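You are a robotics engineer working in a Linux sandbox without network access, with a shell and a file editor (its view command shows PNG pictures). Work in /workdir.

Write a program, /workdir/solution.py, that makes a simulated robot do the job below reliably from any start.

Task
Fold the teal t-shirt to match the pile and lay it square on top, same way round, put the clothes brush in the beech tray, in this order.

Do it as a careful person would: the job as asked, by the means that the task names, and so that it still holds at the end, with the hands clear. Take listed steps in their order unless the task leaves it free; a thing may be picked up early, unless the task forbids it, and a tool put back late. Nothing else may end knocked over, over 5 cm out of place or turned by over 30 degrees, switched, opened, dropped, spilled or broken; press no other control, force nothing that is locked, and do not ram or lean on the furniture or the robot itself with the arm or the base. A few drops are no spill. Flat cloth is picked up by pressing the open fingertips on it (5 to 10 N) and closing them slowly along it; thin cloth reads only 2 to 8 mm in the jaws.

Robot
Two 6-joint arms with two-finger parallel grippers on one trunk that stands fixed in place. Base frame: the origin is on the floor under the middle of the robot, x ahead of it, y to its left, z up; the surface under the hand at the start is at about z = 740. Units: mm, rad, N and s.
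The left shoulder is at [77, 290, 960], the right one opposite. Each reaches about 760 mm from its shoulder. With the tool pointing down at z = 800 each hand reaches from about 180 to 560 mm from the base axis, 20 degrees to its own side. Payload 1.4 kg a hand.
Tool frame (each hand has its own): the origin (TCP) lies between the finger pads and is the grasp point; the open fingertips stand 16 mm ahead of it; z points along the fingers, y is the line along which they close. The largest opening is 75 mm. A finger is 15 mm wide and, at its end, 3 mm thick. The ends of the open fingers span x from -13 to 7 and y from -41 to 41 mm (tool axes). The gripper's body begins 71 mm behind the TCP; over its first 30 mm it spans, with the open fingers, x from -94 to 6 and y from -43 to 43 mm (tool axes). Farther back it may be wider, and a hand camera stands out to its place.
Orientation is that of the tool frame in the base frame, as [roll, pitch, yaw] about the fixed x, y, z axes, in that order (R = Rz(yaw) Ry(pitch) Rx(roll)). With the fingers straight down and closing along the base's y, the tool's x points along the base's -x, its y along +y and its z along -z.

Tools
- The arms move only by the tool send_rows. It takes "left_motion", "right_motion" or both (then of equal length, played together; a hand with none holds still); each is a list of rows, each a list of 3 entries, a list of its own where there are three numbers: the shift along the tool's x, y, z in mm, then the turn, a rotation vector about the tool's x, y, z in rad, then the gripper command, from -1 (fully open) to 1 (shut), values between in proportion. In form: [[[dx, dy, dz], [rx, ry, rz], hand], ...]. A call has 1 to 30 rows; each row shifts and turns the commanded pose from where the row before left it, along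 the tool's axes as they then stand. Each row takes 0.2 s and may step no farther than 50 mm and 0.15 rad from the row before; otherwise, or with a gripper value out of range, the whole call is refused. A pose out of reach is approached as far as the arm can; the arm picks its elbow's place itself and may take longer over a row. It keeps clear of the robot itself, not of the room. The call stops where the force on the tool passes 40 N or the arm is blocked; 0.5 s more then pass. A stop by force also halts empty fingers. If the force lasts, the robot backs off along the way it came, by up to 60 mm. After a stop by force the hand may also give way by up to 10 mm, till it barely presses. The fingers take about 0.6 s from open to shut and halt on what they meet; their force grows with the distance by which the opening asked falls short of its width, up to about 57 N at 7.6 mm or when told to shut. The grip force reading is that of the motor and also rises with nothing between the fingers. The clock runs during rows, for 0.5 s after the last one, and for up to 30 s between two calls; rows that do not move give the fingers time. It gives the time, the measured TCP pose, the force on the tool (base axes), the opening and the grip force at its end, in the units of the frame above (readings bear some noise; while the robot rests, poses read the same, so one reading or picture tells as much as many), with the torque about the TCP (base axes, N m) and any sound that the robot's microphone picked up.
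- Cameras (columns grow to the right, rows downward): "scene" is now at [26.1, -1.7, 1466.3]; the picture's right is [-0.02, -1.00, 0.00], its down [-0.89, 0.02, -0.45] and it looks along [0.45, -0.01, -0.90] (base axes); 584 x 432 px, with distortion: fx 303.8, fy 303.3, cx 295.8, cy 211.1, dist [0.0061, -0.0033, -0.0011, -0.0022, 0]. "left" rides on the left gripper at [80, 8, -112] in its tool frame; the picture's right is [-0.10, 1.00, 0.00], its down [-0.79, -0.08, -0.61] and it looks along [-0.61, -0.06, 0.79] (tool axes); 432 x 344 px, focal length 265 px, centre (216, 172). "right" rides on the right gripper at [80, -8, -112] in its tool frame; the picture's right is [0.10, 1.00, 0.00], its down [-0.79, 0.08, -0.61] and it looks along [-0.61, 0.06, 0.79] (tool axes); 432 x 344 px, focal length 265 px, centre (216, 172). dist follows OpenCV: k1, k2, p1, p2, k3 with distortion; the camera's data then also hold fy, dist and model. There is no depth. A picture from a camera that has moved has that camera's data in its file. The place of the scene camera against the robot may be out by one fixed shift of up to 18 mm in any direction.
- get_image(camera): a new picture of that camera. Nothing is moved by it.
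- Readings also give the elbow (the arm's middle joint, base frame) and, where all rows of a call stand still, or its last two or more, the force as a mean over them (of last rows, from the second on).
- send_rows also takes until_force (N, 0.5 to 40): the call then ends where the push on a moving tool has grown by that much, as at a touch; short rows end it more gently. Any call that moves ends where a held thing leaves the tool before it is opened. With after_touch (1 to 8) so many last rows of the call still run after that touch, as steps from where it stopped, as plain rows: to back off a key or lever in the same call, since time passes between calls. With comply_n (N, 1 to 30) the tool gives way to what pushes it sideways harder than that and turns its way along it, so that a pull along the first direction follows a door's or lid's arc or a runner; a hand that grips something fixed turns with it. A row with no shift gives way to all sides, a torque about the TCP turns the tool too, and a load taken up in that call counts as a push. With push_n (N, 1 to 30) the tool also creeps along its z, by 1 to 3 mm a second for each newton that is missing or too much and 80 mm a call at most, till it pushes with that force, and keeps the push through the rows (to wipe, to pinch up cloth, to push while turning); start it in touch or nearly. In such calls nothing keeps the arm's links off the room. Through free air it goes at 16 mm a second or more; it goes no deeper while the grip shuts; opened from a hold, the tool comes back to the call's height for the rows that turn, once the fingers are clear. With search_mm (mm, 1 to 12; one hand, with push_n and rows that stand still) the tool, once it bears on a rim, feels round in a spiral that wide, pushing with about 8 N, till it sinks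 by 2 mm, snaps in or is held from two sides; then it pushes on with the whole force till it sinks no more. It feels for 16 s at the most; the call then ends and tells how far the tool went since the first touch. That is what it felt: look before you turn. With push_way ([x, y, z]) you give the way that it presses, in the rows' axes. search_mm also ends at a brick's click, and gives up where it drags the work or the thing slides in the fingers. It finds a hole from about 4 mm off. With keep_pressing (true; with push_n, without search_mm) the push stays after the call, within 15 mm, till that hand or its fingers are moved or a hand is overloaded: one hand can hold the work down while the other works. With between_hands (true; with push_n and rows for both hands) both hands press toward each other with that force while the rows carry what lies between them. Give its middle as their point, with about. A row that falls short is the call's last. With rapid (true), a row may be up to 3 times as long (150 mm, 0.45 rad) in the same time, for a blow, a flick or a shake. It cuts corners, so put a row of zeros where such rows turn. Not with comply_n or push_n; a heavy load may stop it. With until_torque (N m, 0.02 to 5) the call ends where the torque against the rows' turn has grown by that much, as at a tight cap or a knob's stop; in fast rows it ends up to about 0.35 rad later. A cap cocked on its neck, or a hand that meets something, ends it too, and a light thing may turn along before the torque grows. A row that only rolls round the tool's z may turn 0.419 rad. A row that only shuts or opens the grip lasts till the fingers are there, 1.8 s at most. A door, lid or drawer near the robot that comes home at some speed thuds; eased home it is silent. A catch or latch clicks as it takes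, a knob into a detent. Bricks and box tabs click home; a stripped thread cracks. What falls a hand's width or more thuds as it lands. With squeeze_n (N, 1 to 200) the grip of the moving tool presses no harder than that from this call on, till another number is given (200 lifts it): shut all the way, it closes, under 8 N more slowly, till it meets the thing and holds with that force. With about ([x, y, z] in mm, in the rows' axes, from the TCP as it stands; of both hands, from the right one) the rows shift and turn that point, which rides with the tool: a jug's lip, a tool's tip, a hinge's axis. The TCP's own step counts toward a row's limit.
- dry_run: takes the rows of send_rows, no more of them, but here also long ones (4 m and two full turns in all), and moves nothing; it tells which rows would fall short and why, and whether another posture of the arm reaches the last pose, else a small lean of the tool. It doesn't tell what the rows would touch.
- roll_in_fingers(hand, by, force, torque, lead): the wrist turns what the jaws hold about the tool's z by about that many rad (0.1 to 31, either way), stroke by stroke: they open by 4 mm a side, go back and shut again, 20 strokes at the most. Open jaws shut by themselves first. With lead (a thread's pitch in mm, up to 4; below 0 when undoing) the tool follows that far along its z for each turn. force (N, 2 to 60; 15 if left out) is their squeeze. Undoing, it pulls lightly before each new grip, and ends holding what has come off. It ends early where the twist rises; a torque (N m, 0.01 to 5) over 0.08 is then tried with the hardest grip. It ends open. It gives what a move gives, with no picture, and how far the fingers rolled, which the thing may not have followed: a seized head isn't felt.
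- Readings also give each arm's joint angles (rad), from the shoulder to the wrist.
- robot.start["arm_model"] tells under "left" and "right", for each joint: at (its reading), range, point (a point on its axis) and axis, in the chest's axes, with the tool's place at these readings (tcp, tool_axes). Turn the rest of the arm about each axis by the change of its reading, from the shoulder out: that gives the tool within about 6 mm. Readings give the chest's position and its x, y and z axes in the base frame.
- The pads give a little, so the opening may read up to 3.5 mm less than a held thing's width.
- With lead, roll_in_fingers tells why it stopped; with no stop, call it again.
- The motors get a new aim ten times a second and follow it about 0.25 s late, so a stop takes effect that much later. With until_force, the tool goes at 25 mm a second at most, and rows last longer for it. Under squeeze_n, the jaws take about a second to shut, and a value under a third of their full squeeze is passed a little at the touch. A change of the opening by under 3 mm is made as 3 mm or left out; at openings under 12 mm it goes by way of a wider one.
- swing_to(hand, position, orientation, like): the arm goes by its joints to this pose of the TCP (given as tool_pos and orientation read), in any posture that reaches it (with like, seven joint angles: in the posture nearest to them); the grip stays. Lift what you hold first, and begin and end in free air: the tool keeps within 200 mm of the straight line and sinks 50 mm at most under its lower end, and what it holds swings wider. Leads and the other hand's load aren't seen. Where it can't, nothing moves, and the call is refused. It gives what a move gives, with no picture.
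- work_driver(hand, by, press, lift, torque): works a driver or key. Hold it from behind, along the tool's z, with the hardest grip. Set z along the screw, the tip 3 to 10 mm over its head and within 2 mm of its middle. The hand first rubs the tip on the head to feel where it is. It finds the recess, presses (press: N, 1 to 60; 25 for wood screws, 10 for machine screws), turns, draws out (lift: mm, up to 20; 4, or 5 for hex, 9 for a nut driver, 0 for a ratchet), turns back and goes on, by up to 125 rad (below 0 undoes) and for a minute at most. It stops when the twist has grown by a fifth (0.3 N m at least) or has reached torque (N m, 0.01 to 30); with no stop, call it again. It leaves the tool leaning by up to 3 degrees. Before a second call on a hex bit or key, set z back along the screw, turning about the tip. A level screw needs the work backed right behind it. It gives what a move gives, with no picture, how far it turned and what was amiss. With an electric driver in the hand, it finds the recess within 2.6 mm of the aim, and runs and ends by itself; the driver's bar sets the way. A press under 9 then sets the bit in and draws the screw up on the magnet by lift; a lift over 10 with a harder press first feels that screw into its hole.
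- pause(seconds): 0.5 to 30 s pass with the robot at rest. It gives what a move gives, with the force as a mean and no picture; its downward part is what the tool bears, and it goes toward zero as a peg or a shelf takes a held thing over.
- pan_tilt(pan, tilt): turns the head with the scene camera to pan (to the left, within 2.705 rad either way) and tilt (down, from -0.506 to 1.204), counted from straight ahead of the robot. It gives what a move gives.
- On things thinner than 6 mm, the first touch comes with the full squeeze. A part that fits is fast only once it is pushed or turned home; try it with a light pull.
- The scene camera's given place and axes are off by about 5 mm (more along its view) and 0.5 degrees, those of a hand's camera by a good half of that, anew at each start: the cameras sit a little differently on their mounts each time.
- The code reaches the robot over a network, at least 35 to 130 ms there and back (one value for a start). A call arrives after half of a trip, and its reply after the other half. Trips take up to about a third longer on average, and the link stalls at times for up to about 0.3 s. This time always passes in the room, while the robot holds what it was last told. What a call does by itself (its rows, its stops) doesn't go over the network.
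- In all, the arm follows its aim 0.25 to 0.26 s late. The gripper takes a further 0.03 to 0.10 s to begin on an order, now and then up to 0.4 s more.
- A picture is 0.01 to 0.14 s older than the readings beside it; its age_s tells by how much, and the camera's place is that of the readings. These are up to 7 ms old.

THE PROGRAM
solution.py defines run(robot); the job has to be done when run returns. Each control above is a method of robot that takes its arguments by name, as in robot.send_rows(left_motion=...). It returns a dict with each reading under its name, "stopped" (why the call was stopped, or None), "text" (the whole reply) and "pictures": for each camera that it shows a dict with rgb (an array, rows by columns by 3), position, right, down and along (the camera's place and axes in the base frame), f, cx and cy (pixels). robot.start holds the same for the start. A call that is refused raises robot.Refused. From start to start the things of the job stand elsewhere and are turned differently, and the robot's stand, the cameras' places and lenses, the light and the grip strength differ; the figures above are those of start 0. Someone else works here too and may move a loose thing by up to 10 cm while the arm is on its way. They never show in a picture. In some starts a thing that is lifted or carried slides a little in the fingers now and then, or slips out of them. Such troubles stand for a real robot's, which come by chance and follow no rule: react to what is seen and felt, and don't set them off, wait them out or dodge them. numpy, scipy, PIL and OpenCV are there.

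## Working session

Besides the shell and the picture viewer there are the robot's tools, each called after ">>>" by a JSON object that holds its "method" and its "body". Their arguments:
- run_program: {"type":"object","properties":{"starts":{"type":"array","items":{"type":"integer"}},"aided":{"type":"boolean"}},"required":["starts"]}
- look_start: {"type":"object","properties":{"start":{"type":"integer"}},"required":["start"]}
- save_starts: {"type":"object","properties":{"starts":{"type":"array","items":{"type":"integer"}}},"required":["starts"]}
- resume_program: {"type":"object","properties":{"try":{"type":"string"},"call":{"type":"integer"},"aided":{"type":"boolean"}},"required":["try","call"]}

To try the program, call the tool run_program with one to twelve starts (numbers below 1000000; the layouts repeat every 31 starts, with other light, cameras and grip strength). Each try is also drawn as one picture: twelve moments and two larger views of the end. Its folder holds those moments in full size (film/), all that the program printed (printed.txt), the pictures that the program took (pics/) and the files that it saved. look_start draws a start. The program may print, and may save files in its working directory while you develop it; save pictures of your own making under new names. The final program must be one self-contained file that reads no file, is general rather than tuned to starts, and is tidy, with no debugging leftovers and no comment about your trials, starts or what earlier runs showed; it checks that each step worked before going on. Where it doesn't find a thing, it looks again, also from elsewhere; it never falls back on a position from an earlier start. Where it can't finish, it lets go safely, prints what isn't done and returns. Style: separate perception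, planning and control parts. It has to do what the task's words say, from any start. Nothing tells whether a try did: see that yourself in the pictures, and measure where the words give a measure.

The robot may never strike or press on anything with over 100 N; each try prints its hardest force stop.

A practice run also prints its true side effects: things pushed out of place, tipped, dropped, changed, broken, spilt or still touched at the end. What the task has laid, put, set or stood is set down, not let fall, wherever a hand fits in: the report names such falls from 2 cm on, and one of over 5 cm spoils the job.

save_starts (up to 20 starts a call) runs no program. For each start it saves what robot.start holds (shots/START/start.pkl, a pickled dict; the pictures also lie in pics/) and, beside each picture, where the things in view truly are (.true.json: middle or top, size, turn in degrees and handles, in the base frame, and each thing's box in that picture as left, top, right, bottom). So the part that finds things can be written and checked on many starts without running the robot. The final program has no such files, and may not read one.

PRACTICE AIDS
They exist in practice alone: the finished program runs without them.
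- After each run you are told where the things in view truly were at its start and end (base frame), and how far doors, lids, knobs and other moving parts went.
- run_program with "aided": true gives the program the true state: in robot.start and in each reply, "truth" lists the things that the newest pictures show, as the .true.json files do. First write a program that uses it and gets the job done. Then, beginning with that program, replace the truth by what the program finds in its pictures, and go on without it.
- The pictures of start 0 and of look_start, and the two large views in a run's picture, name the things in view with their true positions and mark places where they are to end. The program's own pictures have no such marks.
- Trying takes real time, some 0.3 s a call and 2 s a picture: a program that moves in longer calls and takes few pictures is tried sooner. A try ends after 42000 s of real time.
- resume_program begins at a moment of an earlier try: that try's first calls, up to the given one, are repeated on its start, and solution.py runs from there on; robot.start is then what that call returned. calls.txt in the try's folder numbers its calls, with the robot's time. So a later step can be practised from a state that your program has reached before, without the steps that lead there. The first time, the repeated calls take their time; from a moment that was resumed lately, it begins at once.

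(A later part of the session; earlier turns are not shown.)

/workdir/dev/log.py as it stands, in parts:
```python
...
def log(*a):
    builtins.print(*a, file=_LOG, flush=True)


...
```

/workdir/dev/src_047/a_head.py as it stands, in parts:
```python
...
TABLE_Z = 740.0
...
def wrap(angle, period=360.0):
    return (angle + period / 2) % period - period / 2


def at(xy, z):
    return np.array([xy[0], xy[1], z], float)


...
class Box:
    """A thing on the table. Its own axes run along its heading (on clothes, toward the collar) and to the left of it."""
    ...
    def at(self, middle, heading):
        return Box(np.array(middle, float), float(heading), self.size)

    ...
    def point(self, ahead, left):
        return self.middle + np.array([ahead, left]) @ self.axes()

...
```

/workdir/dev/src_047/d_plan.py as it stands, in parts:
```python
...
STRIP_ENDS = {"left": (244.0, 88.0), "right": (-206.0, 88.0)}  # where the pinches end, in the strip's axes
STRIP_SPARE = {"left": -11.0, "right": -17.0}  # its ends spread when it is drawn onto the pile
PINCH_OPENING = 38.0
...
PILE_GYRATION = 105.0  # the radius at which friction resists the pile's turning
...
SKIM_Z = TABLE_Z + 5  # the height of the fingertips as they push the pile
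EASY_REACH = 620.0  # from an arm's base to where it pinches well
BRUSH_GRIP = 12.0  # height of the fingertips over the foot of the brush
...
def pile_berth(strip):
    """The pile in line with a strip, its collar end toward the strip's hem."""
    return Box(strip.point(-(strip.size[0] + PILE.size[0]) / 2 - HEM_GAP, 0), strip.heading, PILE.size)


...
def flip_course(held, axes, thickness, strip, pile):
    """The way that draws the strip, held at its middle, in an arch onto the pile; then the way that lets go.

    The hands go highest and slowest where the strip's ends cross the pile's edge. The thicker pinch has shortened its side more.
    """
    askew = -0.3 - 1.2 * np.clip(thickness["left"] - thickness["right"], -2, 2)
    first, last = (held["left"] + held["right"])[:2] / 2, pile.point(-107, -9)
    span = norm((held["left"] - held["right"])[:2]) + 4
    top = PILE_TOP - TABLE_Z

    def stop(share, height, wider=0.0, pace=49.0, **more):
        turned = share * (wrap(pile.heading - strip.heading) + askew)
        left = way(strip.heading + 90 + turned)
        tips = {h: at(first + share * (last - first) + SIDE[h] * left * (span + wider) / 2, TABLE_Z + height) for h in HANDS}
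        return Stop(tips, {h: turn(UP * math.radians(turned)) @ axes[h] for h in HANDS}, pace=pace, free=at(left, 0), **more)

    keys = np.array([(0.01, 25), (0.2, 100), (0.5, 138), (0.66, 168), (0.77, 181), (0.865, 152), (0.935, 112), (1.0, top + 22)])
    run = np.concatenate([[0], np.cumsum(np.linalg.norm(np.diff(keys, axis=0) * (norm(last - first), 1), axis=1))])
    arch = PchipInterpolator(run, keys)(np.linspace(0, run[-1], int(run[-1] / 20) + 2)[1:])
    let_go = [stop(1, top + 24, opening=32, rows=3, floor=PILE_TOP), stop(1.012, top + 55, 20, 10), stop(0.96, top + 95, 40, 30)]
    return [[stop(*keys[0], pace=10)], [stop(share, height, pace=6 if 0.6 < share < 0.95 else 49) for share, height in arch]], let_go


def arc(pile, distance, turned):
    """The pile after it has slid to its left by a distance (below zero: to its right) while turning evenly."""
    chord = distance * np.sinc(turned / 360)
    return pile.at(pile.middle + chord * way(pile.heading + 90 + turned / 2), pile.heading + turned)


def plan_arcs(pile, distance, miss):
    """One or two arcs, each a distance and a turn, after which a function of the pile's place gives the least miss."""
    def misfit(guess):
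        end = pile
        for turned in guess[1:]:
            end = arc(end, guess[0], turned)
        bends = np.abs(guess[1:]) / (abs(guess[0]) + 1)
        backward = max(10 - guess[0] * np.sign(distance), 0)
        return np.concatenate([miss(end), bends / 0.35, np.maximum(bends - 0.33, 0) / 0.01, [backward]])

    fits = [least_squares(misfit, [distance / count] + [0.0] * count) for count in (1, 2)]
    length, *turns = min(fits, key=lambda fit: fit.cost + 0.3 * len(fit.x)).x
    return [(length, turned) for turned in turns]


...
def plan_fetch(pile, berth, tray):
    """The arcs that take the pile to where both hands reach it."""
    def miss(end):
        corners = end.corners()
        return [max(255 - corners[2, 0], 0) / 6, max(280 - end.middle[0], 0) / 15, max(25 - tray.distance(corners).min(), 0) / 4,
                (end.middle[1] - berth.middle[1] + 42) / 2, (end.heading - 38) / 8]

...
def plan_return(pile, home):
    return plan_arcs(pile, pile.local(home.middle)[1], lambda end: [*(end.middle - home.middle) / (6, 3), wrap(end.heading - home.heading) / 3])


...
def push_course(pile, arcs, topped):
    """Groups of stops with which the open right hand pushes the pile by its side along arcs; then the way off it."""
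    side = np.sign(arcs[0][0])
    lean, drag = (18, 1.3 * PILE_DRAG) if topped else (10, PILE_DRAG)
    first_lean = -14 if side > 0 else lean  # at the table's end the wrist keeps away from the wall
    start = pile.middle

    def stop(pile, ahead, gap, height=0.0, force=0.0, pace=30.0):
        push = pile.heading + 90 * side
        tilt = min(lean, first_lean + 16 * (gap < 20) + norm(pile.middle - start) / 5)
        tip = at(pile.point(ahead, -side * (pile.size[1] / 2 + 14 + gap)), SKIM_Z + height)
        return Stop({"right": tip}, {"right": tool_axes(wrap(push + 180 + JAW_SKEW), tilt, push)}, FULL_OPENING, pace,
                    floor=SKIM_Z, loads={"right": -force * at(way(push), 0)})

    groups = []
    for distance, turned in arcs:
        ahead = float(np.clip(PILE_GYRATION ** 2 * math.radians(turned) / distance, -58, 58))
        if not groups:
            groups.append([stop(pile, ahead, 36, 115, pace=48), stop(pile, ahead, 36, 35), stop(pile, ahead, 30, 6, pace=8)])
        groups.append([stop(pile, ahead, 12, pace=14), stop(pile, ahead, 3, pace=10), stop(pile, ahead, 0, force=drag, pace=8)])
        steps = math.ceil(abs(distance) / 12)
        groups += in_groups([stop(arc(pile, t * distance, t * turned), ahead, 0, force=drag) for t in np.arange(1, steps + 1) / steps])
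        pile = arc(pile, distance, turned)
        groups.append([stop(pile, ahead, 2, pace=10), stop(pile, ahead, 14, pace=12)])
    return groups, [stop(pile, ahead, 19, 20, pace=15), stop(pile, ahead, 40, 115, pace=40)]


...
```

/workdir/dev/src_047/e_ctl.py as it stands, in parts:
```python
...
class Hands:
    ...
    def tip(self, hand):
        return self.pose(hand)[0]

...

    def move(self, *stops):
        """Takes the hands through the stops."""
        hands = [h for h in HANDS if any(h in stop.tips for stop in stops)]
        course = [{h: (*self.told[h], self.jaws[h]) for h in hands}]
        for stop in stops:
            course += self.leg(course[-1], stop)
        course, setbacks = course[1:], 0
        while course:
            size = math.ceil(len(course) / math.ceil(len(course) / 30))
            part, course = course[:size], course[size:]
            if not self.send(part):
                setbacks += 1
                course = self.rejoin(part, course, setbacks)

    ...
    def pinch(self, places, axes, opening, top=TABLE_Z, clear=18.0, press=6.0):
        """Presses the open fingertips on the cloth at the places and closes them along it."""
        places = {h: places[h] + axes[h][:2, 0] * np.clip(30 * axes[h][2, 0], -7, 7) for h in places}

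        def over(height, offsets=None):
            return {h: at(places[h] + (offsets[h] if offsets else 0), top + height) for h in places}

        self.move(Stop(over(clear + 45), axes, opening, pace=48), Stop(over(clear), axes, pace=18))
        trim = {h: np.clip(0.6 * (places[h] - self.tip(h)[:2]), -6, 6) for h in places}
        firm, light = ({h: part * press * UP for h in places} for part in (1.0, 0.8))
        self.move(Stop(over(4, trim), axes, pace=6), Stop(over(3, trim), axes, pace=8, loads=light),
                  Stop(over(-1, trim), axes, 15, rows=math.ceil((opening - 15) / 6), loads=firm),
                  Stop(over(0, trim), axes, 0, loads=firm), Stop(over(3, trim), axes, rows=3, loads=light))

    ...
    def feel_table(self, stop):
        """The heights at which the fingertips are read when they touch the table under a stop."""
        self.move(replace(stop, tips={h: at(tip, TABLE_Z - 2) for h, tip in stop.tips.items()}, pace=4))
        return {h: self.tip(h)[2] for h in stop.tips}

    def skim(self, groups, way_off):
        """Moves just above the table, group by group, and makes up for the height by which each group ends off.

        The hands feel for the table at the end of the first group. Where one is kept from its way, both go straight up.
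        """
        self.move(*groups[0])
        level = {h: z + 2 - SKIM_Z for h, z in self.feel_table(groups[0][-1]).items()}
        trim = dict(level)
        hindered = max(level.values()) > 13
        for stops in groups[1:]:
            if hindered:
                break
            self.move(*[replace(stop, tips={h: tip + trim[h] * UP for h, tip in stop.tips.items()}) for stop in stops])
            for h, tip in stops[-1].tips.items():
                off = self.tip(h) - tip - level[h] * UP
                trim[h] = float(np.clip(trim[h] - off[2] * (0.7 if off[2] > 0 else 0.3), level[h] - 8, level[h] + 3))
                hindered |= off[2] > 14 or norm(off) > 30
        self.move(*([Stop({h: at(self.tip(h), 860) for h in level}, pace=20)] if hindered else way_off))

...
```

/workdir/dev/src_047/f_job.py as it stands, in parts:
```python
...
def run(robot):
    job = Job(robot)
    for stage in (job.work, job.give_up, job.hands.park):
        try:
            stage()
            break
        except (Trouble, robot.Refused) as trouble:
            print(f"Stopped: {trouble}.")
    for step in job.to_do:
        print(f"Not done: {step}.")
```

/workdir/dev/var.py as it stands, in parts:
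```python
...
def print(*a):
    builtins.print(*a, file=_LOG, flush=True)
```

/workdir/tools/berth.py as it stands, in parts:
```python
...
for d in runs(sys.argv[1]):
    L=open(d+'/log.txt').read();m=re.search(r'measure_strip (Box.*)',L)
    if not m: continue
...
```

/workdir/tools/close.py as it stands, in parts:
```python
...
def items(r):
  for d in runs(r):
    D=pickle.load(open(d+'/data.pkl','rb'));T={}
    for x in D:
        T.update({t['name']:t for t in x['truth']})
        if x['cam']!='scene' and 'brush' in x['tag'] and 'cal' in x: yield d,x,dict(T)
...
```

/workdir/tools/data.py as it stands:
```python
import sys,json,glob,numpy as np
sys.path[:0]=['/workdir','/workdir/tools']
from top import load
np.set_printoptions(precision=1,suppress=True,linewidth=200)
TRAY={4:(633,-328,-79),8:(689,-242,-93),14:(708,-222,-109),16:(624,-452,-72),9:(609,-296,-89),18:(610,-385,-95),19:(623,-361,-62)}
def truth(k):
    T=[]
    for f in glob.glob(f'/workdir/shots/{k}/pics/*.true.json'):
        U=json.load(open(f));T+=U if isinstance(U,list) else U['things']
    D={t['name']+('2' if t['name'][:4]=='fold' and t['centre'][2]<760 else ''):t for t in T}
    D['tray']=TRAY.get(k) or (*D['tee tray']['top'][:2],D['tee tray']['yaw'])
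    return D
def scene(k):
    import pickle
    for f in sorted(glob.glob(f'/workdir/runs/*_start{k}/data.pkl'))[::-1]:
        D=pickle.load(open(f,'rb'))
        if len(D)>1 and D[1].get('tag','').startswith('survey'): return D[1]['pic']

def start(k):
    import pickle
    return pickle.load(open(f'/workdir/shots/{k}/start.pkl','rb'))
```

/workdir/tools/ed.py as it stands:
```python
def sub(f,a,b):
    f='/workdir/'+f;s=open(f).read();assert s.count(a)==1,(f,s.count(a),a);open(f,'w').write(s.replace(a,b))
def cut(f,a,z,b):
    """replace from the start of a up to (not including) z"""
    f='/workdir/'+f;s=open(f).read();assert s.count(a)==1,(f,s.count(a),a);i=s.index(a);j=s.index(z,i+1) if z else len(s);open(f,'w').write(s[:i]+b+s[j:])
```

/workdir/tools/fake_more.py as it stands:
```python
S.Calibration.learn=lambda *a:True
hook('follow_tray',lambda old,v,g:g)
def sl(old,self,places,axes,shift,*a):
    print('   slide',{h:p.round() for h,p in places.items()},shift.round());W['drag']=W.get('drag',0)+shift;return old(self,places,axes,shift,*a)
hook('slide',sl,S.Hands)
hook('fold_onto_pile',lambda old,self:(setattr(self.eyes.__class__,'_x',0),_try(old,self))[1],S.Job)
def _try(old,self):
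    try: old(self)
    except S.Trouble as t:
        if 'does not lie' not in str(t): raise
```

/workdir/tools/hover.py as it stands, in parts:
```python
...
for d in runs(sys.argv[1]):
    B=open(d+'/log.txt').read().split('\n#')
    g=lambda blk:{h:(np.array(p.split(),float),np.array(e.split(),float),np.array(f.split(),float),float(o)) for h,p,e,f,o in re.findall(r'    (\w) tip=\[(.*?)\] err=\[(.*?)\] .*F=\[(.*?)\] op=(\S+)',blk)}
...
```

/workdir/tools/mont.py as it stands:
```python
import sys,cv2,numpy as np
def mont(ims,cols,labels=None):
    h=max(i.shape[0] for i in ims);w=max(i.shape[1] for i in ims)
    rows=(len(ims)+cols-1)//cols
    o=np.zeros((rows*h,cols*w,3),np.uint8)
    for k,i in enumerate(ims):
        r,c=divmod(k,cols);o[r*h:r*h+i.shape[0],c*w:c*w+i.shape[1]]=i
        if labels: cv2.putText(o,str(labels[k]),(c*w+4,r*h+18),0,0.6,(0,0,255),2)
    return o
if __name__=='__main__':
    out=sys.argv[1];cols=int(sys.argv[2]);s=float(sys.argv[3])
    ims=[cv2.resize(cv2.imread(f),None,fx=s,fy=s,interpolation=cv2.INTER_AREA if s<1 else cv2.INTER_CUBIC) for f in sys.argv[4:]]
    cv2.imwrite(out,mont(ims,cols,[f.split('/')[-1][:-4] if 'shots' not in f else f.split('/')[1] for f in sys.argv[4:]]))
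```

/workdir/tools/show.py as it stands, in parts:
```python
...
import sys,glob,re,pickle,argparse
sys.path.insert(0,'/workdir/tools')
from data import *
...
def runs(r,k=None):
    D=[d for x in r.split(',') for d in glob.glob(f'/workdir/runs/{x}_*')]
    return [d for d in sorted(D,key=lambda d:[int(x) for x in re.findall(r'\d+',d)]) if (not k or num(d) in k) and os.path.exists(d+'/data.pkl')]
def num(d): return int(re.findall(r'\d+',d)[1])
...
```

```bash
cd /workdir && python3 - <<'E'
import sys;sys.path.insert(0,'tools')
from ed import *
f='src/e_ctl.py'
sub(f,'''    def move(self, *stops):''','''    def loft(self, hand):
        """By how much a hand in free air rests higher over its aim than friction accounts for."""
        return float(np.clip(self.tip(hand)[2] - self.aim[hand][0][2] - 3, 0, 10))

    def move(self, *stops):''')
sub(f,'''            return {h: at(places[h] + (offsets[h] if offsets else 0), top + height) for h in places}''','''            return {h: at(places[h], top + height) + (offsets[h] if offsets else 0) for h in places}''')
sub(f,'''        trim = {h: np.clip(0.6 * (places[h] - self.tip(h)[:2]), -6, 6) for h in places}''','''        trim = {h: at(np.clip(0.6 * (places[h] - self.tip(h)[:2]), -6, 6), -0.6 * self.loft(h)) for h in places}''')
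sub(f,'''tips={h: at(tip, TABLE_Z - 2) for h, tip''','''tips={h: at(tip, TABLE_Z - 2 - self.loft(h)) for h, tip''')
sub(f,'''        level = {h: z + 2 - SKIM_Z for h, z in self.feel_table(groups[0][-1]).items()}
        trim = dict(level)
''','''        loft = {h: self.loft(h) for h in groups[0][-1].tips}
        level = {h: z + 2 - SKIM_Z for h, z in self.feel_table(groups[0][-1]).items()}
        trim = {h: level[h] - loft[h] for h in level}
''')
sub(f,'''level[h] - 8, level[h] + 3))''','''level[h] - loft[h] - 8, level[h] + 3))''')
f='src/d_plan.py'
sub(f,'''{"left": -11.0, "right": -17.0}''','''{"left": -14.0, "right": -19.0}''')
sub(f,'''askew = -0.3 - 1.2 *''','''askew = 0.5 - 1.0 *''')
cut(f,'''def plan_arcs(pile''','''    fits = [least_squares(misfit, [distance''','''def push_station(distance, turned):
    """How far ahead of its middle the pile has to be pushed to go along an arc."""
    return float(np.clip(PILE_GYRATION ** 2 * math.radians(turned) / distance, -58, 58))


def plan_arcs(pile, distance, miss):
    """One or two arcs, each a distance and a turn, after which a function of the pile's place gives the least miss."""
    def misfit(guess):
        end, cramped = pile, []
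        for turned in guess[1:]:
            end = arc(end, guess[0], turned)
            hand = end.point(push_station(guess[0], turned), -np.sign(distance) * pile.size[1] / 2)
            cramped.append(max(NEAREST_PUSH - hand[0], 0) / 3)
        bends = np.abs(guess[1:]) / (abs(guess[0]) + 1)
        backward = max(10 - guess[0] * np.sign(distance), 0)
        return np.concatenate([miss(end), bends / 0.35, np.maximum(bends - 0.33, 0) / 0.01, cramped, [backward]])

''')
sub(f,'''        ahead = float(np.clip(PILE_GYRATION ** 2 * math.radians(turned) / distance, -58, 58))
        if not groups''','''        ahead = push_station(distance, turned)
        if not groups''')
sub(f,'''EASY_REACH =''','''NEAREST_PUSH = 280.0  # the least x at which the pushing hand stays clear of the robot
EASY_REACH =''')
sub(f,'''/ (6, 3), wrap(end.heading - home.heading) / 3])''','''/ (8, 3), wrap(end.heading - home.heading) / 4])''')
sub('src/f_job.py','''except (Trouble, robot.Refused) as trouble''','''except (Trouble, ValueError, robot.Refused) as trouble''')
E
sh mk.sh; python3 - <<'E'
import sys;sys.path.insert(0,'/workdir/tools')
from show import *
for d in runs('044,047'):
    L=open(d+'/log.txt').read()
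    S=[(m.start(),eval(m.group(1))) for m in re.finditer(r'SEEN pile (Box.*)',L)]
    home=S[0][1];i=L.index('return_pile>push_pile');p=[b for s,b in S if s<i][-1]
    goal=home.at(home.point(-9,-5),home.heading+4)
    a=plan_return(p,goal);e=reduce(lambda p,s:arc(p,*s),a,p)
    old=re.findall(r'plan_arcs (.*)',L[:i])
    tray=eval(re.search(r'SEEN tray (Box.*)',L).group(1));strip=eval(re.search(r'measure_strip (Box.*)',L).group(1))
    print(num(d),home.middle,round(home.heading),'from',p.middle,round(p.heading),np.round(a).tolist(),old[-1],'miss',(e.middle-goal.middle).round(),round(e.heading-goal.heading),'fetch',np.round(plan_fetch(home,pile_berth(strip),tray)).tolist(),old[0])
E
```

```text
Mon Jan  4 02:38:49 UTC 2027
   NOTE plan_arcs [[-104.0, -16.0], [-104.0, 10.0]]
   NOTE plan_arcs [[90.0, 7.0], [90.0, 30.0]]
2 [ 316. -376.] 2 from [ 299. -174.] 12 [[-104.0, -16.0], [-104.0, 10.0]] [[-102.0, -15.0], [-102.0, 9.0]] miss [ 1. -0.] 0 fetch [[90.0, 7.0], [90.0, 30.0]] [[91.0, 7.0], [91.0, 31.0]]
   NOTE plan_arcs [[-168.0, 8.0]]
   NOTE plan_arcs [[153.0, 37.0]]
3 [ 411. -357.] 0 from [ 391. -194.] -2 [[-168.0, 8.0]] [[-82.0, 11.0], [-82.0, -4.0]] miss [-5. -0.] 2 fetch [[153.0, 37.0]] [[154.0, 37.0]]
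   NOTE plan_arcs [[-62.0, -6.0], [-62.0, 9.0]]
   NOTE plan_arcs [[109.0, 36.0]]
5 [ 359. -308.] 0 from [ 355. -190.] 1 [[-62.0, -6.0], [-62.0, 9.0]] [[-59.0, -5.0], [-59.0, 8.0]] miss [ 2. -0.] -1 fetch [[109.0, 36.0]] [[109.0, 36.0]]
   NOTE plan_arcs [[-59.0, -14.0], [-59.0, 9.0]]
   NOTE plan_arcs [[99.0, 34.0]]
7 [ 306. -305.] 0 from [ 318. -193.] 4 [[-59.0, -14.0], [-59.0, 9.0]] [[-56.0, -19.0], [-56.0, 18.0]] miss [12. -0.] -4 fetch [[99.0, 34.0]] [[99.0, 34.0]]
   NOTE plan_arcs [[-95.0, 8.0]]
   NOTE plan_arcs [[87.0, 29.0]]
11 [ 413. -300.] -2 from [ 398. -210.] -4 [[-95.0, 8.0]] [[-45.0, 13.0], [-45.0, -6.0]] miss [-7.  0.] 1 fetch [[87.0, 29.0]] [[86.0, 29.0]]
   NOTE plan_arcs [[-79.0, -4.0], [-79.0, 11.0]]
   NOTE plan_arcs [[145.0, 36.0]]
13 [ 361. -343.] 2 from [ 358. -190.] -1 [[-79.0, -4.0], [-79.0, 11.0]] [[-76.0, -3.0], [-76.0, 9.0]] miss [ 1. -0.] 0 fetch [[145.0, 36.0]] [[145.0, 36.0]]
   NOTE plan_arcs [[-58.0, -9.0], [-58.0, 12.0]]
   NOTE plan_arcs [[99.0, 33.0]]
14 [ 361. -310.] 0 from [ 362. -199.] 1 [[-58.0, -9.0], [-58.0, 12.0]] [[-56.0, -8.0], [-56.0, 11.0]] miss [ 3. -0.] -1 fetch [[99.0, 33.0]] [[99.0, 33.0]]
   NOTE plan_arcs [[-103.0, 8.0]]
   NOTE plan_arcs [[79.0, 26.0]]
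42 [ 415. -300.] -2 from [ 401. -202.] -4 [[-103.0, 8.0]] [[-49.0, 13.0], [-49.0, -6.0]] miss [-6.  0.] 1 fetch [[79.0, 26.0]] [[79.0, 26.0]]
   NOTE plan_arcs [[-112.0, 5.0]]
   NOTE plan_arcs [[100.0, 33.0]]
45 [ 361. -311.] 0 from [ 356. -204.] -2 [[-112.0, 5.0]] [[-108.0, 6.0]] miss [5. 0.] -1 fetch [[100.0, 33.0]] [[101.0, 34.0]]
   NOTE plan_arcs [[-105.0, -8.0], [-105.0, 10.0]]
   NOTE plan_arcs [[99.0, 6.0], [99.0, 34.0]]
93 [ 307. -394.] -2 from [ 317. -190.] -1 [[-105.0, -8.0], [-105.0, 10.0]] [[-102.0, -8.0], [-102.0, 12.0]] miss [ 2. -0.] -1 fetch [[99.0, 6.0], [99.0, 34.0]] [[99.0, 6.0], [99.0, 34.0]]
   NOTE plan_arcs [[-104.0, -16.0], [-104.0, 12.0]]
   NOTE plan_arcs [[97.0, 7.0], [97.0, 33.0]]
124 [ 305. -394.] -1 from [ 318. -192.] 5 [[-104.0, -16.0], [-104.0, 12.0]] [[-102.0, -19.0], [-102.0, 17.0]] miss [ 5. -0.] -3 fetch [[97.0, 7.0], [97.0, 33.0]] [[97.0, 7.0], [97.0, 33.0]]
   NOTE plan_arcs [[-104.0, -10.0], [-104.0, 11.0]]
   NOTE plan_arcs [[98.0, 7.0], [98.0, 33.0]]
155 [ 310. -395.] -2 from [ 321. -192.] -1 [[-104.0, -10.0], [-104.0, 11.0]] [[-102.0, -10.0], [-102.0, 12.0]] miss [ 2. -0.] -1 fetch [[98.0, 7.0], [98.0, 33.0]] [[98.0, 7.0], [98.0, 33.0]]
   NOTE plan_arcs [[-123.0, 5.0]]
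   NOTE plan_arcs [[103.0, 34.0]]
5 [ 359. -308.] 0 from [ 352. -190.] -2 [[-123.0, 5.0]] [[-123.0, 5.0]] miss [4. 0.] -1 fetch [[103.0, 34.0]] [[103.0, 34.0]]
   NOTE plan_arcs [[-93.0, 7.0]]
   NOTE plan_arcs [[84.0, 28.0]]
11 [ 413. -300.] -2 from [ 401. -212.] -5 [[-93.0, 7.0]] [[-93.0, 8.0]] miss [-4.  0.] 1 fetch [[84.0, 28.0]] [[83.0, 28.0]]
   NOTE plan_arcs [[-116.0, 6.0]]
   NOTE plan_arcs [[98.0, 33.0]]
14 [ 361. -310.] 0 from [ 356. -199.] -2 [[-116.0, 6.0]] [[-58.0, -2.0], [-58.0, 8.0]] miss [5. 0.] -1 fetch [[98.0, 33.0]] [[99.0, 33.0]]
   NOTE plan_arcs [[-81.0, -7.0], [-81.0, 7.0]]
   NOTE plan_arcs [[147.0, 47.0]]
37 [ 312. -354.] -3 from [ 312. -197.] 1 [[-81.0, -7.0], [-81.0, 7.0]] [[-81.0, -8.0], [-81.0, 8.0]] miss [ 1. -0.] 0 fetch [[147.0, 47.0]] [[147.0, 48.0]]
   NOTE plan_arcs [[-92.0, 4.0]]
   NOTE plan_arcs [[74.0, 25.0]]
39 [ 361. -291.] -2 from [ 359. -204.] -3 [[-92.0, 4.0]] [[-93.0, 4.0]] miss [ 5. -0.] -1 fetch [[74.0, 25.0]] [[74.0, 25.0]]
   NOTE plan_arcs [[-106.0, -11.0], [-106.0, 13.0]]
   NOTE plan_arcs [[97.0, -0.0], [97.0, 33.0]]
40 [ 311. -393.] 6 from [ 317. -188.] 4 [[-106.0, -11.0], [-106.0, 13.0]] [[-106.0, -18.0], [-106.0, 24.0]] miss [ 8. -0.] -5 fetch [[97.0, -0.0], [97.0, 33.0]] [[97.0, -0.0], [97.0, 33.0]]
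   NOTE plan_arcs [[-52.0, -6.0], [-52.0, 8.0]]
   NOTE plan_arcs [[90.0, 31.0]]
41 [ 314. -293.] 1 from [ 319. -194.] -1 [[-52.0, -6.0], [-52.0, 8.0]] [[-52.0, -13.0], [-52.0, 17.0]] miss [ 9. -0.] -3 fetch [[90.0, 31.0]] [[89.0, 30.0]]
   NOTE plan_arcs [[-119.0, -5.0], [-119.0, 9.0]]
   NOTE plan_arcs [[109.0, -4.0], [109.0, 37.0]]
46 [ 303. -422.] 1 from [ 314. -190.] -2 [[-119.0, -5.0], [-119.0, 9.0]] [[-119.0, -9.0], [-119.0, 15.0]] miss [ 5. -0.] -3 fetch [[109.0, -4.0], [109.0, 37.0]] [[109.0, -4.0], [109.0, 37.0]]
   NOTE plan_arcs [[-140.0, -1.0], [-140.0, 9.0]]
   NOTE plan_arcs [[137.0, 9.0], [137.0, 26.0]]
47 [ 358. -476.] 2 from [ 353. -202.] -2 [[-140.0, -1.0], [-140.0, 9.0]] [[-140.0, -1.0], [-140.0, 10.0]] miss [ 0. -0.] 0 fetch [[137.0, 9.0], [137.0, 26.0]] [[137.0, 9.0], [137.0, 26.0]]
   NOTE plan_arcs [[-53.0, -8.0], [-53.0, 12.0]]
   NOTE plan_arcs [[90.0, 30.0]]
48 [ 354. -301.] 1 from [ 354. -200.] 1 [[-53.0, -8.0], [-53.0, 12.0]] [[-53.0, -10.0], [-53.0, 13.0]] miss [ 4. -0.] -1 fetch [[90.0, 30.0]] [[90.0, 30.0]]
   NOTE plan_arcs [[-138.0, -4.0], [-138.0, 6.0]]
   NOTE plan_arcs [[139.0, 17.0], [139.0, 23.0]]
50 [ 362. -476.] -2 from [ 360. -205.] 0 [[-138.0, -4.0], [-138.0, 6.0]] [[-138.0, -4.0], [-138.0, 6.0]] miss [ 0. -0.] 0 fetch [[139.0, 17.0], [139.0, 23.0]] [[139.0, 17.0], [139.0, 23.0]]
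   NOTE plan_arcs [[-107.0, -13.0], [-107.0, 13.0]]
   NOTE plan_arcs [[99.0, 6.0], [99.0, 34.0]]
124 [ 307. -394.] -1 from [ 325. -187.] 1 [[-107.0, -13.0], [-107.0, 13.0]] [[-107.0, -16.0], [-107.0, 18.0]] miss [ 5. -0.] -3 fetch [[99.0, 6.0], [99.0, 34.0]] [[99.0, 6.0], [99.0, 34.0]]
```

```bash
cd /workdir; (OMP_NUM_THREADS=1 timeout 550 python3 tools/fake.py 0 2>&1 | grep -E "!!|Error|File|Stopped|== end" | cut -c1-200 | head -20)
```

```text
   !! strain fold_onto_pile>carry_cloth 0.03 {} {'left': [243.0, -264.0, 800.0], 'right': [418.0, -302.0, 800.0]}
   !! PLATE fold_onto_pile>carry_cloth left 7 [ 243. -258.  799.]
   !! PLATE fold_onto_pile>carry_cloth left 6 [ 242. -262.  794.]
== end 0 248.8 cpu 5
```

>>> {"method": "run_program", "body": {"starts": [40,47,11,63,64,65,66,69,72,74,75,80], "aided": true}}

```text
start 40: the program ran to its end; ended at 281 s after 142 calls; force stops 0; side effects: none; picture: runs/048_start40/film.png
truly, at the start (base frame, mm): teal t-shirt middle [384.0, -13.0, 747.0], its own corners (two of the hem, then the upper outer ends) [[220.0, 148.0, 742.0], [202.0, -136.0, 742.0], [418.0, -252.0, 743.0], [496.0, 212.0, 743.0]], the middle of its top edge [573.0, -41.0, 746.0], 67% lying open; clothes brush middle [549.0, 315.0, 756.0], turned 99.0 degrees; wheel knob middle [420.0, 480.0, 749.0], turned -90.0 degrees; yellow slider middle [422.0, 552.0, 757.0], turned -102.0 degrees; folded teal t-shirt middle [312.0, -393.0, 771.0], turned -84.0 degrees; folded teal t-shirt middle [312.0, -386.0, 750.0], turned -86.0 degrees; red slider middle [422.0, 635.0, 757.0], turned -82.0 degrees; stop peg middle [495.0, 580.0, 755.0], turned -90.0 degrees; blue slider middle [422.0, 718.0, 757.0], turned -85.0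 degrees; beech tray middle [609.0, -296.0, 752.0], turned -89.0 degrees; treat wheel middle [520.0, 680.0, 749.0], turned -90.0 degrees
truly, at the end (base frame, mm): teal t-shirt middle [319.0, -387.0, 793.0], its own corners (two of the hem, then the upper outer ends) [[420.0, -386.0, 791.0], [423.0, -455.0, 791.0], [350.0, -337.0, 791.0], [377.0, -437.0, 797.0]], the middle of its top edge [443.0, -377.0, 785.0], 28% lying open; clothes brush middle [611.0, -291.0, 761.0], turned -178.0 degrees; tee tray top [609.0, -296.0, 745.0], turned -89.0 degrees; folded teal t-shirt middle [334.0, -388.0, 771.0], turned -86.0 degrees; folded teal t-shirt middle [340.0, -383.0, 750.0], turned -86.0 degrees; wheel knob middle [420.0, 480.0, 749.0], turned -90.0 degrees; yellow slider middle [422.0, 552.0, 757.0], turned -102.0 degrees

start 47: the program ran to its end; ended at 294 s after 147 calls; force stops 0; side effects: none; picture: runs/048_start47/film.png
truly, at the start (base frame, mm): teal t-shirt middle [509.0, -53.0, 747.0], its own corners (two of the hem, then the upper outer ends) [[351.0, 114.0, 742.0], [322.0, -169.0, 742.0], [534.0, -293.0, 742.0], [629.0, 168.0, 742.0]], the middle of its top edge [697.0, -88.0, 746.0], 67% lying open; clothes brush middle [460.0, 302.0, 756.0], turned -80.0 degrees; tee tray top [624.0, -452.0, 745.0], turned -72.0 degrees; folded teal t-shirt middle [357.0, -476.0, 771.0], turned -87.0 degrees; folded teal t-shirt middle [356.0, -471.0, 750.0], turned -89.0 degrees; beech tray middle [624.0, -452.0, 752.0], turned -72.0 degrees; wheel knob middle [470.0, 430.0, 749.0], turned -90.0 degrees
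truly, at the end (base frame, mm): teal t-shirt middle [356.0, -473.0, 792.0], its own corners (two of the hem, then the upper outer ends) [[447.0, -431.0, 790.0], [466.0, -533.0, 791.0], [380.0, -423.0, 791.0], [415.0, -518.0, 793.0]], the middle of its top edge [490.0, -470.0, 783.0], 30% lying open; clothes brush middle [634.0, -463.0, 761.0], turned -166.0 degrees; tee tray top [624.0, -452.0, 745.0], turned -72.0 degrees; folded teal t-shirt middle [377.0, -472.0, 771.0], turned -84.0 degrees; folded teal t-shirt middle [383.0, -466.0, 750.0], turned -85.0 degrees; wheel knob middle [470.0, 430.0, 749.0], turned -90.0 degrees; yellow slider middle [472.0, 502.0, 757.0], turned -102.0 degrees; stop peg middle [545.0, 530.0, 755.0], turned -90.0 degrees; red slider middle [472.0, 585.0, 757.0], turned -82.0 degrees

start 11: the program ran to its end; ended at 294 s after 138 calls; force stops 0; side effects: none; picture: runs/048_start11/film.png
truly, at the start (base frame, mm): teal t-shirt middle [516.0, 96.0, 747.0], its own corners (two of the hem, then the upper outer ends) [[355.0, 260.0, 742.0], [332.0, -24.0, 742.0], [546.0, -144.0, 742.0], [632.0, 320.0, 742.0]], the middle of its top edge [705.0, 65.0, 746.0], 67% lying open; clothes brush middle [431.0, 441.0, 756.0], turned -138.0 degrees; tee tray top [664.0, -284.0, 745.0], turned -102.0 degrees; folded teal t-shirt middle [411.0, -302.0, 771.0], turned -91.0 degrees; folded teal t-shirt middle [408.0, -300.0, 750.0], turned -93.0 degrees
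truly, at the end (base frame, mm): teal t-shirt middle [391.0, -326.0, 796.0], its own corners (two of the hem, then the upper outer ends) [[480.0, -320.0, 786.0], [478.0, -344.0, 787.0], [443.0, -310.0, 794.0], [441.0, -358.0, 801.0]], the middle of its top edge [537.0, -323.0, 789.0], 30% lying open; clothes brush middle [663.0, -293.0, 761.0], turned 165.0 degrees; tee tray top [664.0, -284.0, 745.0], turned -102.0 degrees; folded teal t-shirt middle [406.0, -304.0, 771.0], turned -88.0 degrees; folded teal t-shirt middle [410.0, -302.0, 750.0], turned -89.0 degrees

start 63: the program ran to its end; ended at 313 s after 156 calls; force stops 0; side effects: none; picture: runs/048_start63/film.png
truly, at the start (base frame, mm): teal t-shirt middle [438.0, 56.0, 747.0], its own corners (two of the hem, then the upper outer ends) [[274.0, 217.0, 742.0], [256.0, -67.0, 742.0], [472.0, -183.0, 742.0], [550.0, 281.0, 742.0]], the middle of its top edge [627.0, 27.0, 746.0], 67% lying open; clothes brush middle [266.0, 273.0, 756.0], turned -1.0 degrees; tee tray top [575.0, -381.0, 745.0], turned -78.0 degrees; folded teal t-shirt middle [311.0, -351.0, 771.0], turned -85.0 degrees; folded teal t-shirt middle [312.0, -344.0, 750.0], turned -88.0 degrees; beech tray middle [575.0, -381.0, 752.0], turned -78.0 degrees; wheel knob middle [420.0, 530.0, 749.0], turned -90.0 degrees
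truly, at the end (base frame, mm): teal t-shirt middle [313.0, -345.0, 794.0], its own corners (two of the hem, then the upper outer ends) [[416.0, -338.0, 791.0], [408.0, -409.0, 790.0], [352.0, -279.0, 791.0], [373.0, -401.0, 799.0]], the middle of its top edge [439.0, -344.0, 783.0], 27% lying open; clothes brush middle [581.0, -387.0, 761.0], turned 12.0 degrees; tee tray top [575.0, -381.0, 745.0], turned -78.0 degrees; folded teal t-shirt middle [326.0, -343.0, 771.0], turned -87.0 degrees; folded teal t-shirt middle [336.0, -339.0, 750.0], turned -87.0 degrees; wheel knob middle [420.0, 530.0, 749.0], turned -90.0 degrees; beech tray middle [575.0, -381.0, 752.0], turned -78.0 degrees; yellow slider middle [422.0, 602.0, 757.0], turned -102.0 degrees

start 64: the program ran to its end; ended at 286 s after 138 calls; force stops 0; side effects: none; picture: runs/048_start64/film.png
truly, at the start (base frame, mm): teal t-shirt middle [422.0, 66.0, 747.0], its own corners (two of the hem, then the upper outer ends) [[260.0, 229.0, 742.0], [238.0, -55.0, 742.0], [453.0, -174.0, 742.0], [537.0, 290.0, 742.0]], the middle of its top edge [611.0, 35.0, 746.0], 67% lying open; clothes brush middle [289.0, 319.0, 756.0], turned -147.0 degrees; tee tray top [524.0, -376.0, 745.0], turned -88.0 degrees; folded teal t-shirt middle [313.0, -376.0, 771.0], turned -87.0 degrees; folded teal t-shirt middle [311.0, -371.0, 750.0], turned -90.0 degrees; beech tray middle [524.0, -376.0, 752.0], turned -88.0 degrees
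truly, at the end (base frame, mm): teal t-shirt middle [321.0, -365.0, 793.0], its own corners (two of the hem, then the upper outer ends) [[424.0, -346.0, 793.0], [419.0, -411.0, 790.0], [373.0, -308.0, 791.0], [371.0, -421.0, 797.0]], the middle of its top edge [446.0, -361.0, 783.0], 28% lying open; clothes brush middle [526.0, -384.0, 761.0], turned -175.0 degrees; tee tray top [524.0, -376.0, 745.0], turned -88.0 degrees; folded teal t-shirt middle [334.0, -362.0, 771.0], turned -88.0 degrees; folded teal t-shirt middle [341.0, -360.0, 750.0], turned -88.0 degrees; beech tray middle [524.0, -376.0, 752.0], turned -88.0 degrees; wheel knob middle [420.0, 530.0, 749.0], turned -90.0 degrees; yellow slider middle [422.0, 602.0, 757.0], turned -102.0 degrees

start 65: the program ran to its end; ended at 274 s after 133 calls; force stops 0; side effects: none; picture: runs/048_start65/film.png
truly, at the start (base frame, mm): teal t-shirt middle [497.0, 57.0, 747.0], its own corners (two of the hem, then the upper outer ends) [[337.0, 222.0, 742.0], [312.0, -61.0, 742.0], [525.0, -183.0, 742.0], [614.0, 280.0, 742.0]], the middle of its top edge [686.0, 24.0, 746.0], 67% lying open; clothes brush middle [392.0, 383.0, 756.0], turned 70.0 degrees; folded teal t-shirt middle [411.0, -357.0, 771.0], turned -89.0 degrees; folded teal t-shirt middle [408.0, -353.0, 750.0], turned -91.0 degrees
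truly, at the end (base frame, mm): teal t-shirt middle [402.0, -359.0, 794.0], its own corners (two of the hem, then the upper outer ends) [[509.0, -340.0, 787.0], [509.0, -400.0, 788.0], [445.0, -281.0, 793.0], [463.0, -431.0, 799.0]], the middle of its top edge [526.0, -344.0, 782.0], 25% lying open; clothes brush middle [759.0, -296.0, 761.0], turned 177.0 degrees; tee tray top [750.0, -297.0, 745.0], turned -105.0 degrees; folded teal t-shirt middle [410.0, -357.0, 771.0], turned -87.0 degrees; folded teal t-shirt middle [423.0, -354.0, 750.0], turned -87.0 degrees; wheel knob middle [520.0, 530.0, 749.0], turned -90.0 degrees

start 66: the program ran to its end; ended at 273 s after 135 calls; force stops 0; side effects: none; picture: runs/048_start66/film.png
truly, at the start (base frame, mm): teal t-shirt middle [450.0, 96.0, 747.0], its own corners (two of the hem, then the upper outer ends) [[286.0, 257.0, 742.0], [268.0, -27.0, 742.0], [484.0, -143.0, 742.0], [562.0, 321.0, 742.0]], the middle of its top edge [639.0, 68.0, 746.0], 67% lying open; clothes brush middle [423.0, 406.0, 756.0], turned -74.0 degrees; tee tray top [633.0, -328.0, 745.0], turned -79.0 degrees; folded teal t-shirt middle [359.0, -341.0, 771.0], turned -90.0 degrees; folded teal t-shirt middle [356.0, -338.0, 750.0], turned -92.0 degrees; wheel knob middle [470.0, 580.0, 749.0], turned -90.0 degrees; yellow slider middle [472.0, 652.0, 757.0], turned -102.0 degrees; red slider middle [472.0, 735.0, 757.0], turned -82.0 degrees; beech tray middle [633.0, -328.0, 752.0], turned -79.0 degrees
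truly, at the end (base frame, mm): teal t-shirt middle [346.0, -350.0, 793.0], its own corners (two of the hem, then the upper outer ends) [[441.0, -331.0, 792.0], [441.0, -370.0, 791.0], [412.0, -304.0, 791.0], [403.0, -405.0, 796.0]], the middle of its top edge [471.0, -348.0, 782.0], 28% lying open; clothes brush middle [629.0, -323.0, 761.0], turned 11.0 degrees; tee tray top [633.0, -328.0, 745.0], turned -79.0 degrees; folded teal t-shirt middle [352.0, -344.0, 771.0], turned -88.0 degrees; folded teal t-shirt middle [363.0, -342.0, 750.0], turned -88.0 degrees

start 69: the program ran to its end; ended at 293 s after 143 calls; force stops 0; side effects: none; picture: runs/048_start69/film.png
truly, at the start (base frame, mm): teal t-shirt middle [425.0, 80.0, 747.0], its own corners (two of the hem, then the upper outer ends) [[264.0, 245.0, 742.0], [239.0, -38.0, 743.0], [454.0, -159.0, 744.0], [541.0, 303.0, 743.0]], the middle of its top edge [614.0, 46.0, 746.0], 66% lying open; clothes brush middle [424.0, 396.0, 756.0], turned 6.0 degrees; wheel knob middle [420.0, 580.0, 749.0], turned -90.0 degrees; yellow slider middle [422.0, 652.0, 757.0], turned -102.0 degrees; folded teal t-shirt middle [307.0, -304.0, 771.0], turned -89.0 degrees; folded teal t-shirt middle [304.0, -301.0, 750.0], turned -92.0 degrees; red slider middle [422.0, 735.0, 757.0], turned -82.0 degrees; stop peg middle [495.0, 680.0, 755.0], turned -90.0 degrees; beech tray middle [550.0, -203.0, 752.0], turned -100.0 degrees; blue slider middle [422.0, 818.0, 757.0], turned -85.0 degrees; treat wheel middle [520.0, 780.0, 749.0], turned -90.0 degrees
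truly, at the end (base frame, mm): teal t-shirt middle [304.0, -296.0, 793.0], its own corners (two of the hem, then the upper outer ends) [[400.0, -258.0, 788.0], [406.0, -339.0, 791.0], [350.0, -230.0, 791.0], [359.0, -355.0, 796.0]], the middle of its top edge [431.0, -296.0, 783.0], 27% lying open; clothes brush middle [548.0, -195.0, 761.0], turned -8.0 degrees; tee tray top [550.0, -203.0, 745.0], turned -100.0 degrees; folded teal t-shirt middle [326.0, -300.0, 750.0], turned -89.0 degrees; wheel knob middle [420.0, 580.0, 749.0], turned -90.0 degrees; beech tray middle [550.0, -203.0, 752.0], turned -100.0 degrees

start 72: the program ran to its end; ended at 281 s after 140 calls; force stops 0; side effects: none; picture: runs/048_start72/film.png
truly, at the start (base frame, mm): teal t-shirt middle [380.0, 161.0, 747.0], its own corners (two of the hem, then the upper outer ends) [[215.0, 321.0, 742.0], [199.0, 37.0, 742.0], [416.0, -78.0, 742.0], [490.0, 387.0, 742.0]], the middle of its top edge [570.0, 134.0, 746.0], 66% lying open; clothes brush middle [310.0, 463.0, 756.0], turned -21.0 degrees; folded teal t-shirt middle [312.0, -294.0, 771.0], turned -88.0 degrees; folded teal t-shirt middle [309.0, -290.0, 750.0], turned -91.0 degrees; wheel knob middle [420.0, 630.0, 749.0], turned -90.0 degrees; beech tray middle [531.0, -172.0, 752.0], turned -100.0 degrees; yellow slider middle [422.0, 702.0, 757.0], turned -102.0 degrees; red slider middle [422.0, 785.0, 757.0], turned -82.0 degrees; stop peg middle [495.0, 730.0, 755.0], turned -90.0 degrees
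truly, at the end (base frame, mm): teal t-shirt middle [312.0, -297.0, 793.0], its own corners (two of the hem, then the upper outer ends) [[418.0, -259.0, 789.0], [422.0, -354.0, 790.0], [349.0, -225.0, 792.0], [356.0, -365.0, 796.0]], the middle of its top edge [439.0, -306.0, 783.0], 28% lying open; clothes brush middle [533.0, -166.0, 761.0], turned -8.0 degrees; tee tray top [531.0, -172.0, 745.0], turned -100.0 degrees; folded teal t-shirt middle [324.0, -297.0, 771.0], turned -88.0 degrees; folded teal t-shirt middle [335.0, -294.0, 750.0], turned -88.0 degrees; beech tray middle [531.0, -172.0, 752.0], turned -100.0 degrees

start 74: the program ran to its end; ended at 285 s after 138 calls; force stops 0; side effects: none; picture: runs/048_start74/film.png
truly, at the start (base frame, mm): teal t-shirt middle [434.0, 37.0, 747.0], its own corners (two of the hem, then the upper outer ends) [[270.0, 198.0, 742.0], [252.0, -86.0, 742.0], [468.0, -202.0, 743.0], [546.0, 262.0, 743.0]], the middle of its top edge [623.0, 9.0, 746.0], 67% lying open; clothes brush middle [429.0, 329.0, 756.0], turned 33.0 degrees; tee tray top [625.0, -296.0, 745.0], turned -76.0 degrees; folded teal t-shirt middle [361.0, -416.0, 771.0], turned -89.0 degrees; folded teal t-shirt middle [358.0, -412.0, 750.0], turned -91.0 degrees; beech tray middle [625.0, -296.0, 752.0], turned -76.0 degrees; wheel knob middle [470.0, 530.0, 749.0], turned -90.0 degrees
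truly, at the end (base frame, mm): teal t-shirt middle [362.0, -414.0, 794.0], its own corners (two of the hem, then the upper outer ends) [[464.0, -371.0, 791.0], [478.0, -491.0, 790.0], [402.0, -383.0, 789.0], [402.0, -465.0, 793.0]], the middle of its top edge [481.0, -411.0, 783.0], 28% lying open; clothes brush middle [620.0, -289.0, 761.0], turned -166.0 degrees; tee tray top [625.0, -296.0, 745.0], turned -76.0 degrees; folded teal t-shirt middle [373.0, -412.0, 771.0], turned -87.0 degrees; folded teal t-shirt middle [382.0, -408.0, 750.0], turned -87.0 degrees; wheel knob middle [470.0, 530.0, 749.0], turned -90.0 degrees

start 75: the program ran to its end; ended at 273 s after 135 calls; force stops 0; side effects: none; picture: runs/048_start75/film.png
truly, at the start (base frame, mm): teal t-shirt middle [429.0, 52.0, 747.0], its own corners (two of the hem, then the upper outer ends) [[267.0, 215.0, 742.0], [246.0, -69.0, 742.0], [461.0, -188.0, 742.0], [543.0, 277.0, 742.0]], the middle of its top edge [618.0, 22.0, 746.0], 67% lying open; clothes brush middle [400.0, 425.0, 756.0], turned -41.0 degrees; tee tray top [651.0, -310.0, 745.0], turned -110.0 degrees; folded teal t-shirt middle [361.0, -343.0, 771.0], turned -87.0 degrees; folded teal t-shirt middle [360.0, -338.0, 750.0], turned -90.0 degrees; beech tray middle [651.0, -310.0, 752.0], turned -110.0 degrees
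truly, at the end (base frame, mm): teal t-shirt middle [360.0, -346.0, 793.0], its own corners (two of the hem, then the upper outer ends) [[464.0, -306.0, 788.0], [460.0, -400.0, 789.0], [400.0, -292.0, 791.0], [422.0, -391.0, 796.0]], the middle of its top edge [487.0, -340.0, 783.0], 29% lying open; clothes brush middle [653.0, -302.0, 761.0], turned -22.0 degrees; tee tray top [651.0, -310.0, 745.0], turned -110.0 degrees; folded teal t-shirt middle [368.0, -341.0, 771.0], turned -86.0 degrees; folded teal t-shirt middle [379.0, -335.0, 750.0], turned -86.0 degrees; wheel knob middle [470.0, 530.0, 749.0], turned -90.0 degrees

start 80: the program ran to its end; ended at 282 s after 139 calls; force stops 0; side effects: none; picture: runs/048_start80/film.png
truly, at the start (base frame, mm): teal t-shirt middle [384.0, -13.0, 747.0], its own corners (two of the hem, then the upper outer ends) [[220.0, 148.0, 742.0], [202.0, -136.0, 742.0], [418.0, -252.0, 743.0], [496.0, 212.0, 743.0]], the middle of its top edge [573.0, -41.0, 746.0], 67% lying open; clothes brush middle [454.0, 258.0, 756.0], turned 87.0 degrees; tee tray top [610.0, -385.0, 745.0], turned -95.0 degrees; folded teal t-shirt middle [305.0, -397.0, 771.0], turned -89.0 degrees; folded teal t-shirt middle [302.0, -393.0, 750.0], turned -92.0 degrees
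truly, at the end (base frame, mm): teal t-shirt middle [311.0, -391.0, 793.0], its own corners (two of the hem, then the upper outer ends) [[413.0, -381.0, 790.0], [410.0, -457.0, 790.0], [353.0, -340.0, 791.0], [372.0, -442.0, 795.0]], the middle of its top edge [435.0, -379.0, 784.0], 28% lying open; clothes brush middle [607.0, -381.0, 761.0], turned 176.0 degrees; tee tray top [610.0, -385.0, 745.0], turned -95.0 degrees; folded teal t-shirt middle [321.0, -395.0, 771.0], turned -90.0 degrees; folded teal t-shirt middle [324.0, -394.0, 750.0], turned -90.0 degrees; wheel knob middle [420.0, 480.0, 749.0], turned -90.0 degrees; yellow slider middle [422.0, 552.0, 757.0], turned -102.0 degrees
```

```bash
cd /workdir; python3 tools/rep.py 048; python3 tools/show.py 048 laid,end -s 0.75; cat runs/048_*/printed.txt
```

```text
11: r4.8 l2.1 l4.5 r2.1 r2.7 | strip 96 102 95 81 gap 23 | top L84 R141 a101,75 fold L96 R106 a-121,-121 neck 130 -24 hem 73 71 z46
      berth 3 3 -4 drag 0 0 0 back -10 109 -2/-10 105 -1 end -5 -2 3/2 -2 4 brush 9 1 0 0 
40: r4.8 l2.8 l4.7 r3.4 | strip 73 123 87 116 gap 26 | top L105 R105 a103,94 fold L107 R90 a-113,-121 neck 110 3 hem 86 84 z39
      berth 3 -0 -3 drag -1 -0 0 back 33 204 1/32 205 3 end 22 3 -2/28 1 0 brush -5 2 0 0 
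47: r3.2 l2.7 l3.9 r4.2 | strip 77 110 101 112 gap 20 | top L103 R102 a98,104 fold L104 R100 a-126,-118 neck 113 -10 hem 74 82 z40
      berth 5 2 -4 drag 0 0 0 back 16 280 1/13 282 3 end 20 3 3/27 5 4 brush 14 6 0 0 
63: r3.4 l2.9 l6.8 r3.4 | strip 84 97 87 90 gap 20 | top L95 R109 a108,100 fold L93 R82 a-117,-115 neck 113 -7 hem 90 78 z41
      berth 6 1 -3 drag -1 1 0 back 24 164 0/25 165 3 end 16 7 -2/24 4 1 brush 7 5 0 0 
64: r3.3 l2.4 l5.1 r3.1 | strip 97 96 96 105 gap 28 | top L97 R107 a106,106 fold L92 R87 a-118,-122 neck 112 -3 hem 91 83 z39
      berth 5 2 -3 drag 0 0 0 back 27 191 4/26 194 7 end 22 13 -1/30 11 2 brush 8 2 0 0 
65: r4.7 l2.0 l7.2 r2.9 | strip 102 68 106 84 gap 29 | top L91 R96 a115,112 fold L82 R70 a-118,-116 neck 117 7 hem 100 97 z42
      berth 6 0 -3 drag -4 1 -1 back -15 150 -1/-8 148 1 end -1 0 2/15 -1 4 brush -3 8 0 0 
66: r4.9 l4.0 l2.7 r3.1 | strip 98 96 98 91 gap 20 | top L99 R119 a106,110 fold L90 R91 a-116,-107 neck 119 -8 hem 89 88 z41
      berth 7 -5 -1 drag 0 0 0 back 3 150 -2/8 147 0 end -7 -3 2/7 -4 4 brush -6 -3 0 0 
69: r4.2 l3.8 l4.2 r4.2 | strip 110 81 97 104 gap 31 | top L109 R88 a96,111 fold L95 R73 a-128,-119 neck 113 12 hem 81 89 z40
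      berth 6 3 -4 drag 0 0 0 back 7 112 -2/13 116 4 end 11 -2 -2/22 2 3 brush -8 -3 0 0 
72: r3.0 l4.0 l4.0 r4.0 | strip 103 78 103 96 gap 23 | top L88 R104 a106,106 fold L94 R86 a-120,-108 neck 115 -13 hem 95 96 z41
      berth 7 3 -4 drag 0 0 0 back 13 103 0/20 104 3 end 12 -3 0/26 -4 3 brush -6 1 0 0 
74: r2.8 l2.4 l3.5 r3.1 | strip 81 116 100 108 gap 20 | top L111 R115 a87,92 fold L105 R90 a-108,-115 neck 108 -5 hem 93 101 z43
      berth 5 -2 -3 drag -1 -0 0 back 5 226 -1/6 225 1 end 12 4 2/24 4 4 brush -8 -3 0 0 
75: r2.7 l2.7 l4.3 r3.1 | strip 116 85 106 98 gap 28 | top L104 R110 a106,110 fold L90 R95 a-120,-108 neck 119 -7 hem 98 88 z42
      berth 8 -3 -2 drag 0 0 0 back 6 150 -2/9 149 1 end 7 2 1/19 3 4 brush -8 -1 0 0 
80: r3.2 l2.8 l3.2 r3.9 | strip 95 104 98 99 gap 26 | top L113 R95 a96,110 fold L102 R82 a-120,-112 neck 114 16 hem 92 89 z38
      berth 6 2 -3 drag 0 0 0 back 26 202 -2/21 202 2 end 16 2 -1/22 -0 2 brush -4 -3 0 0 
```

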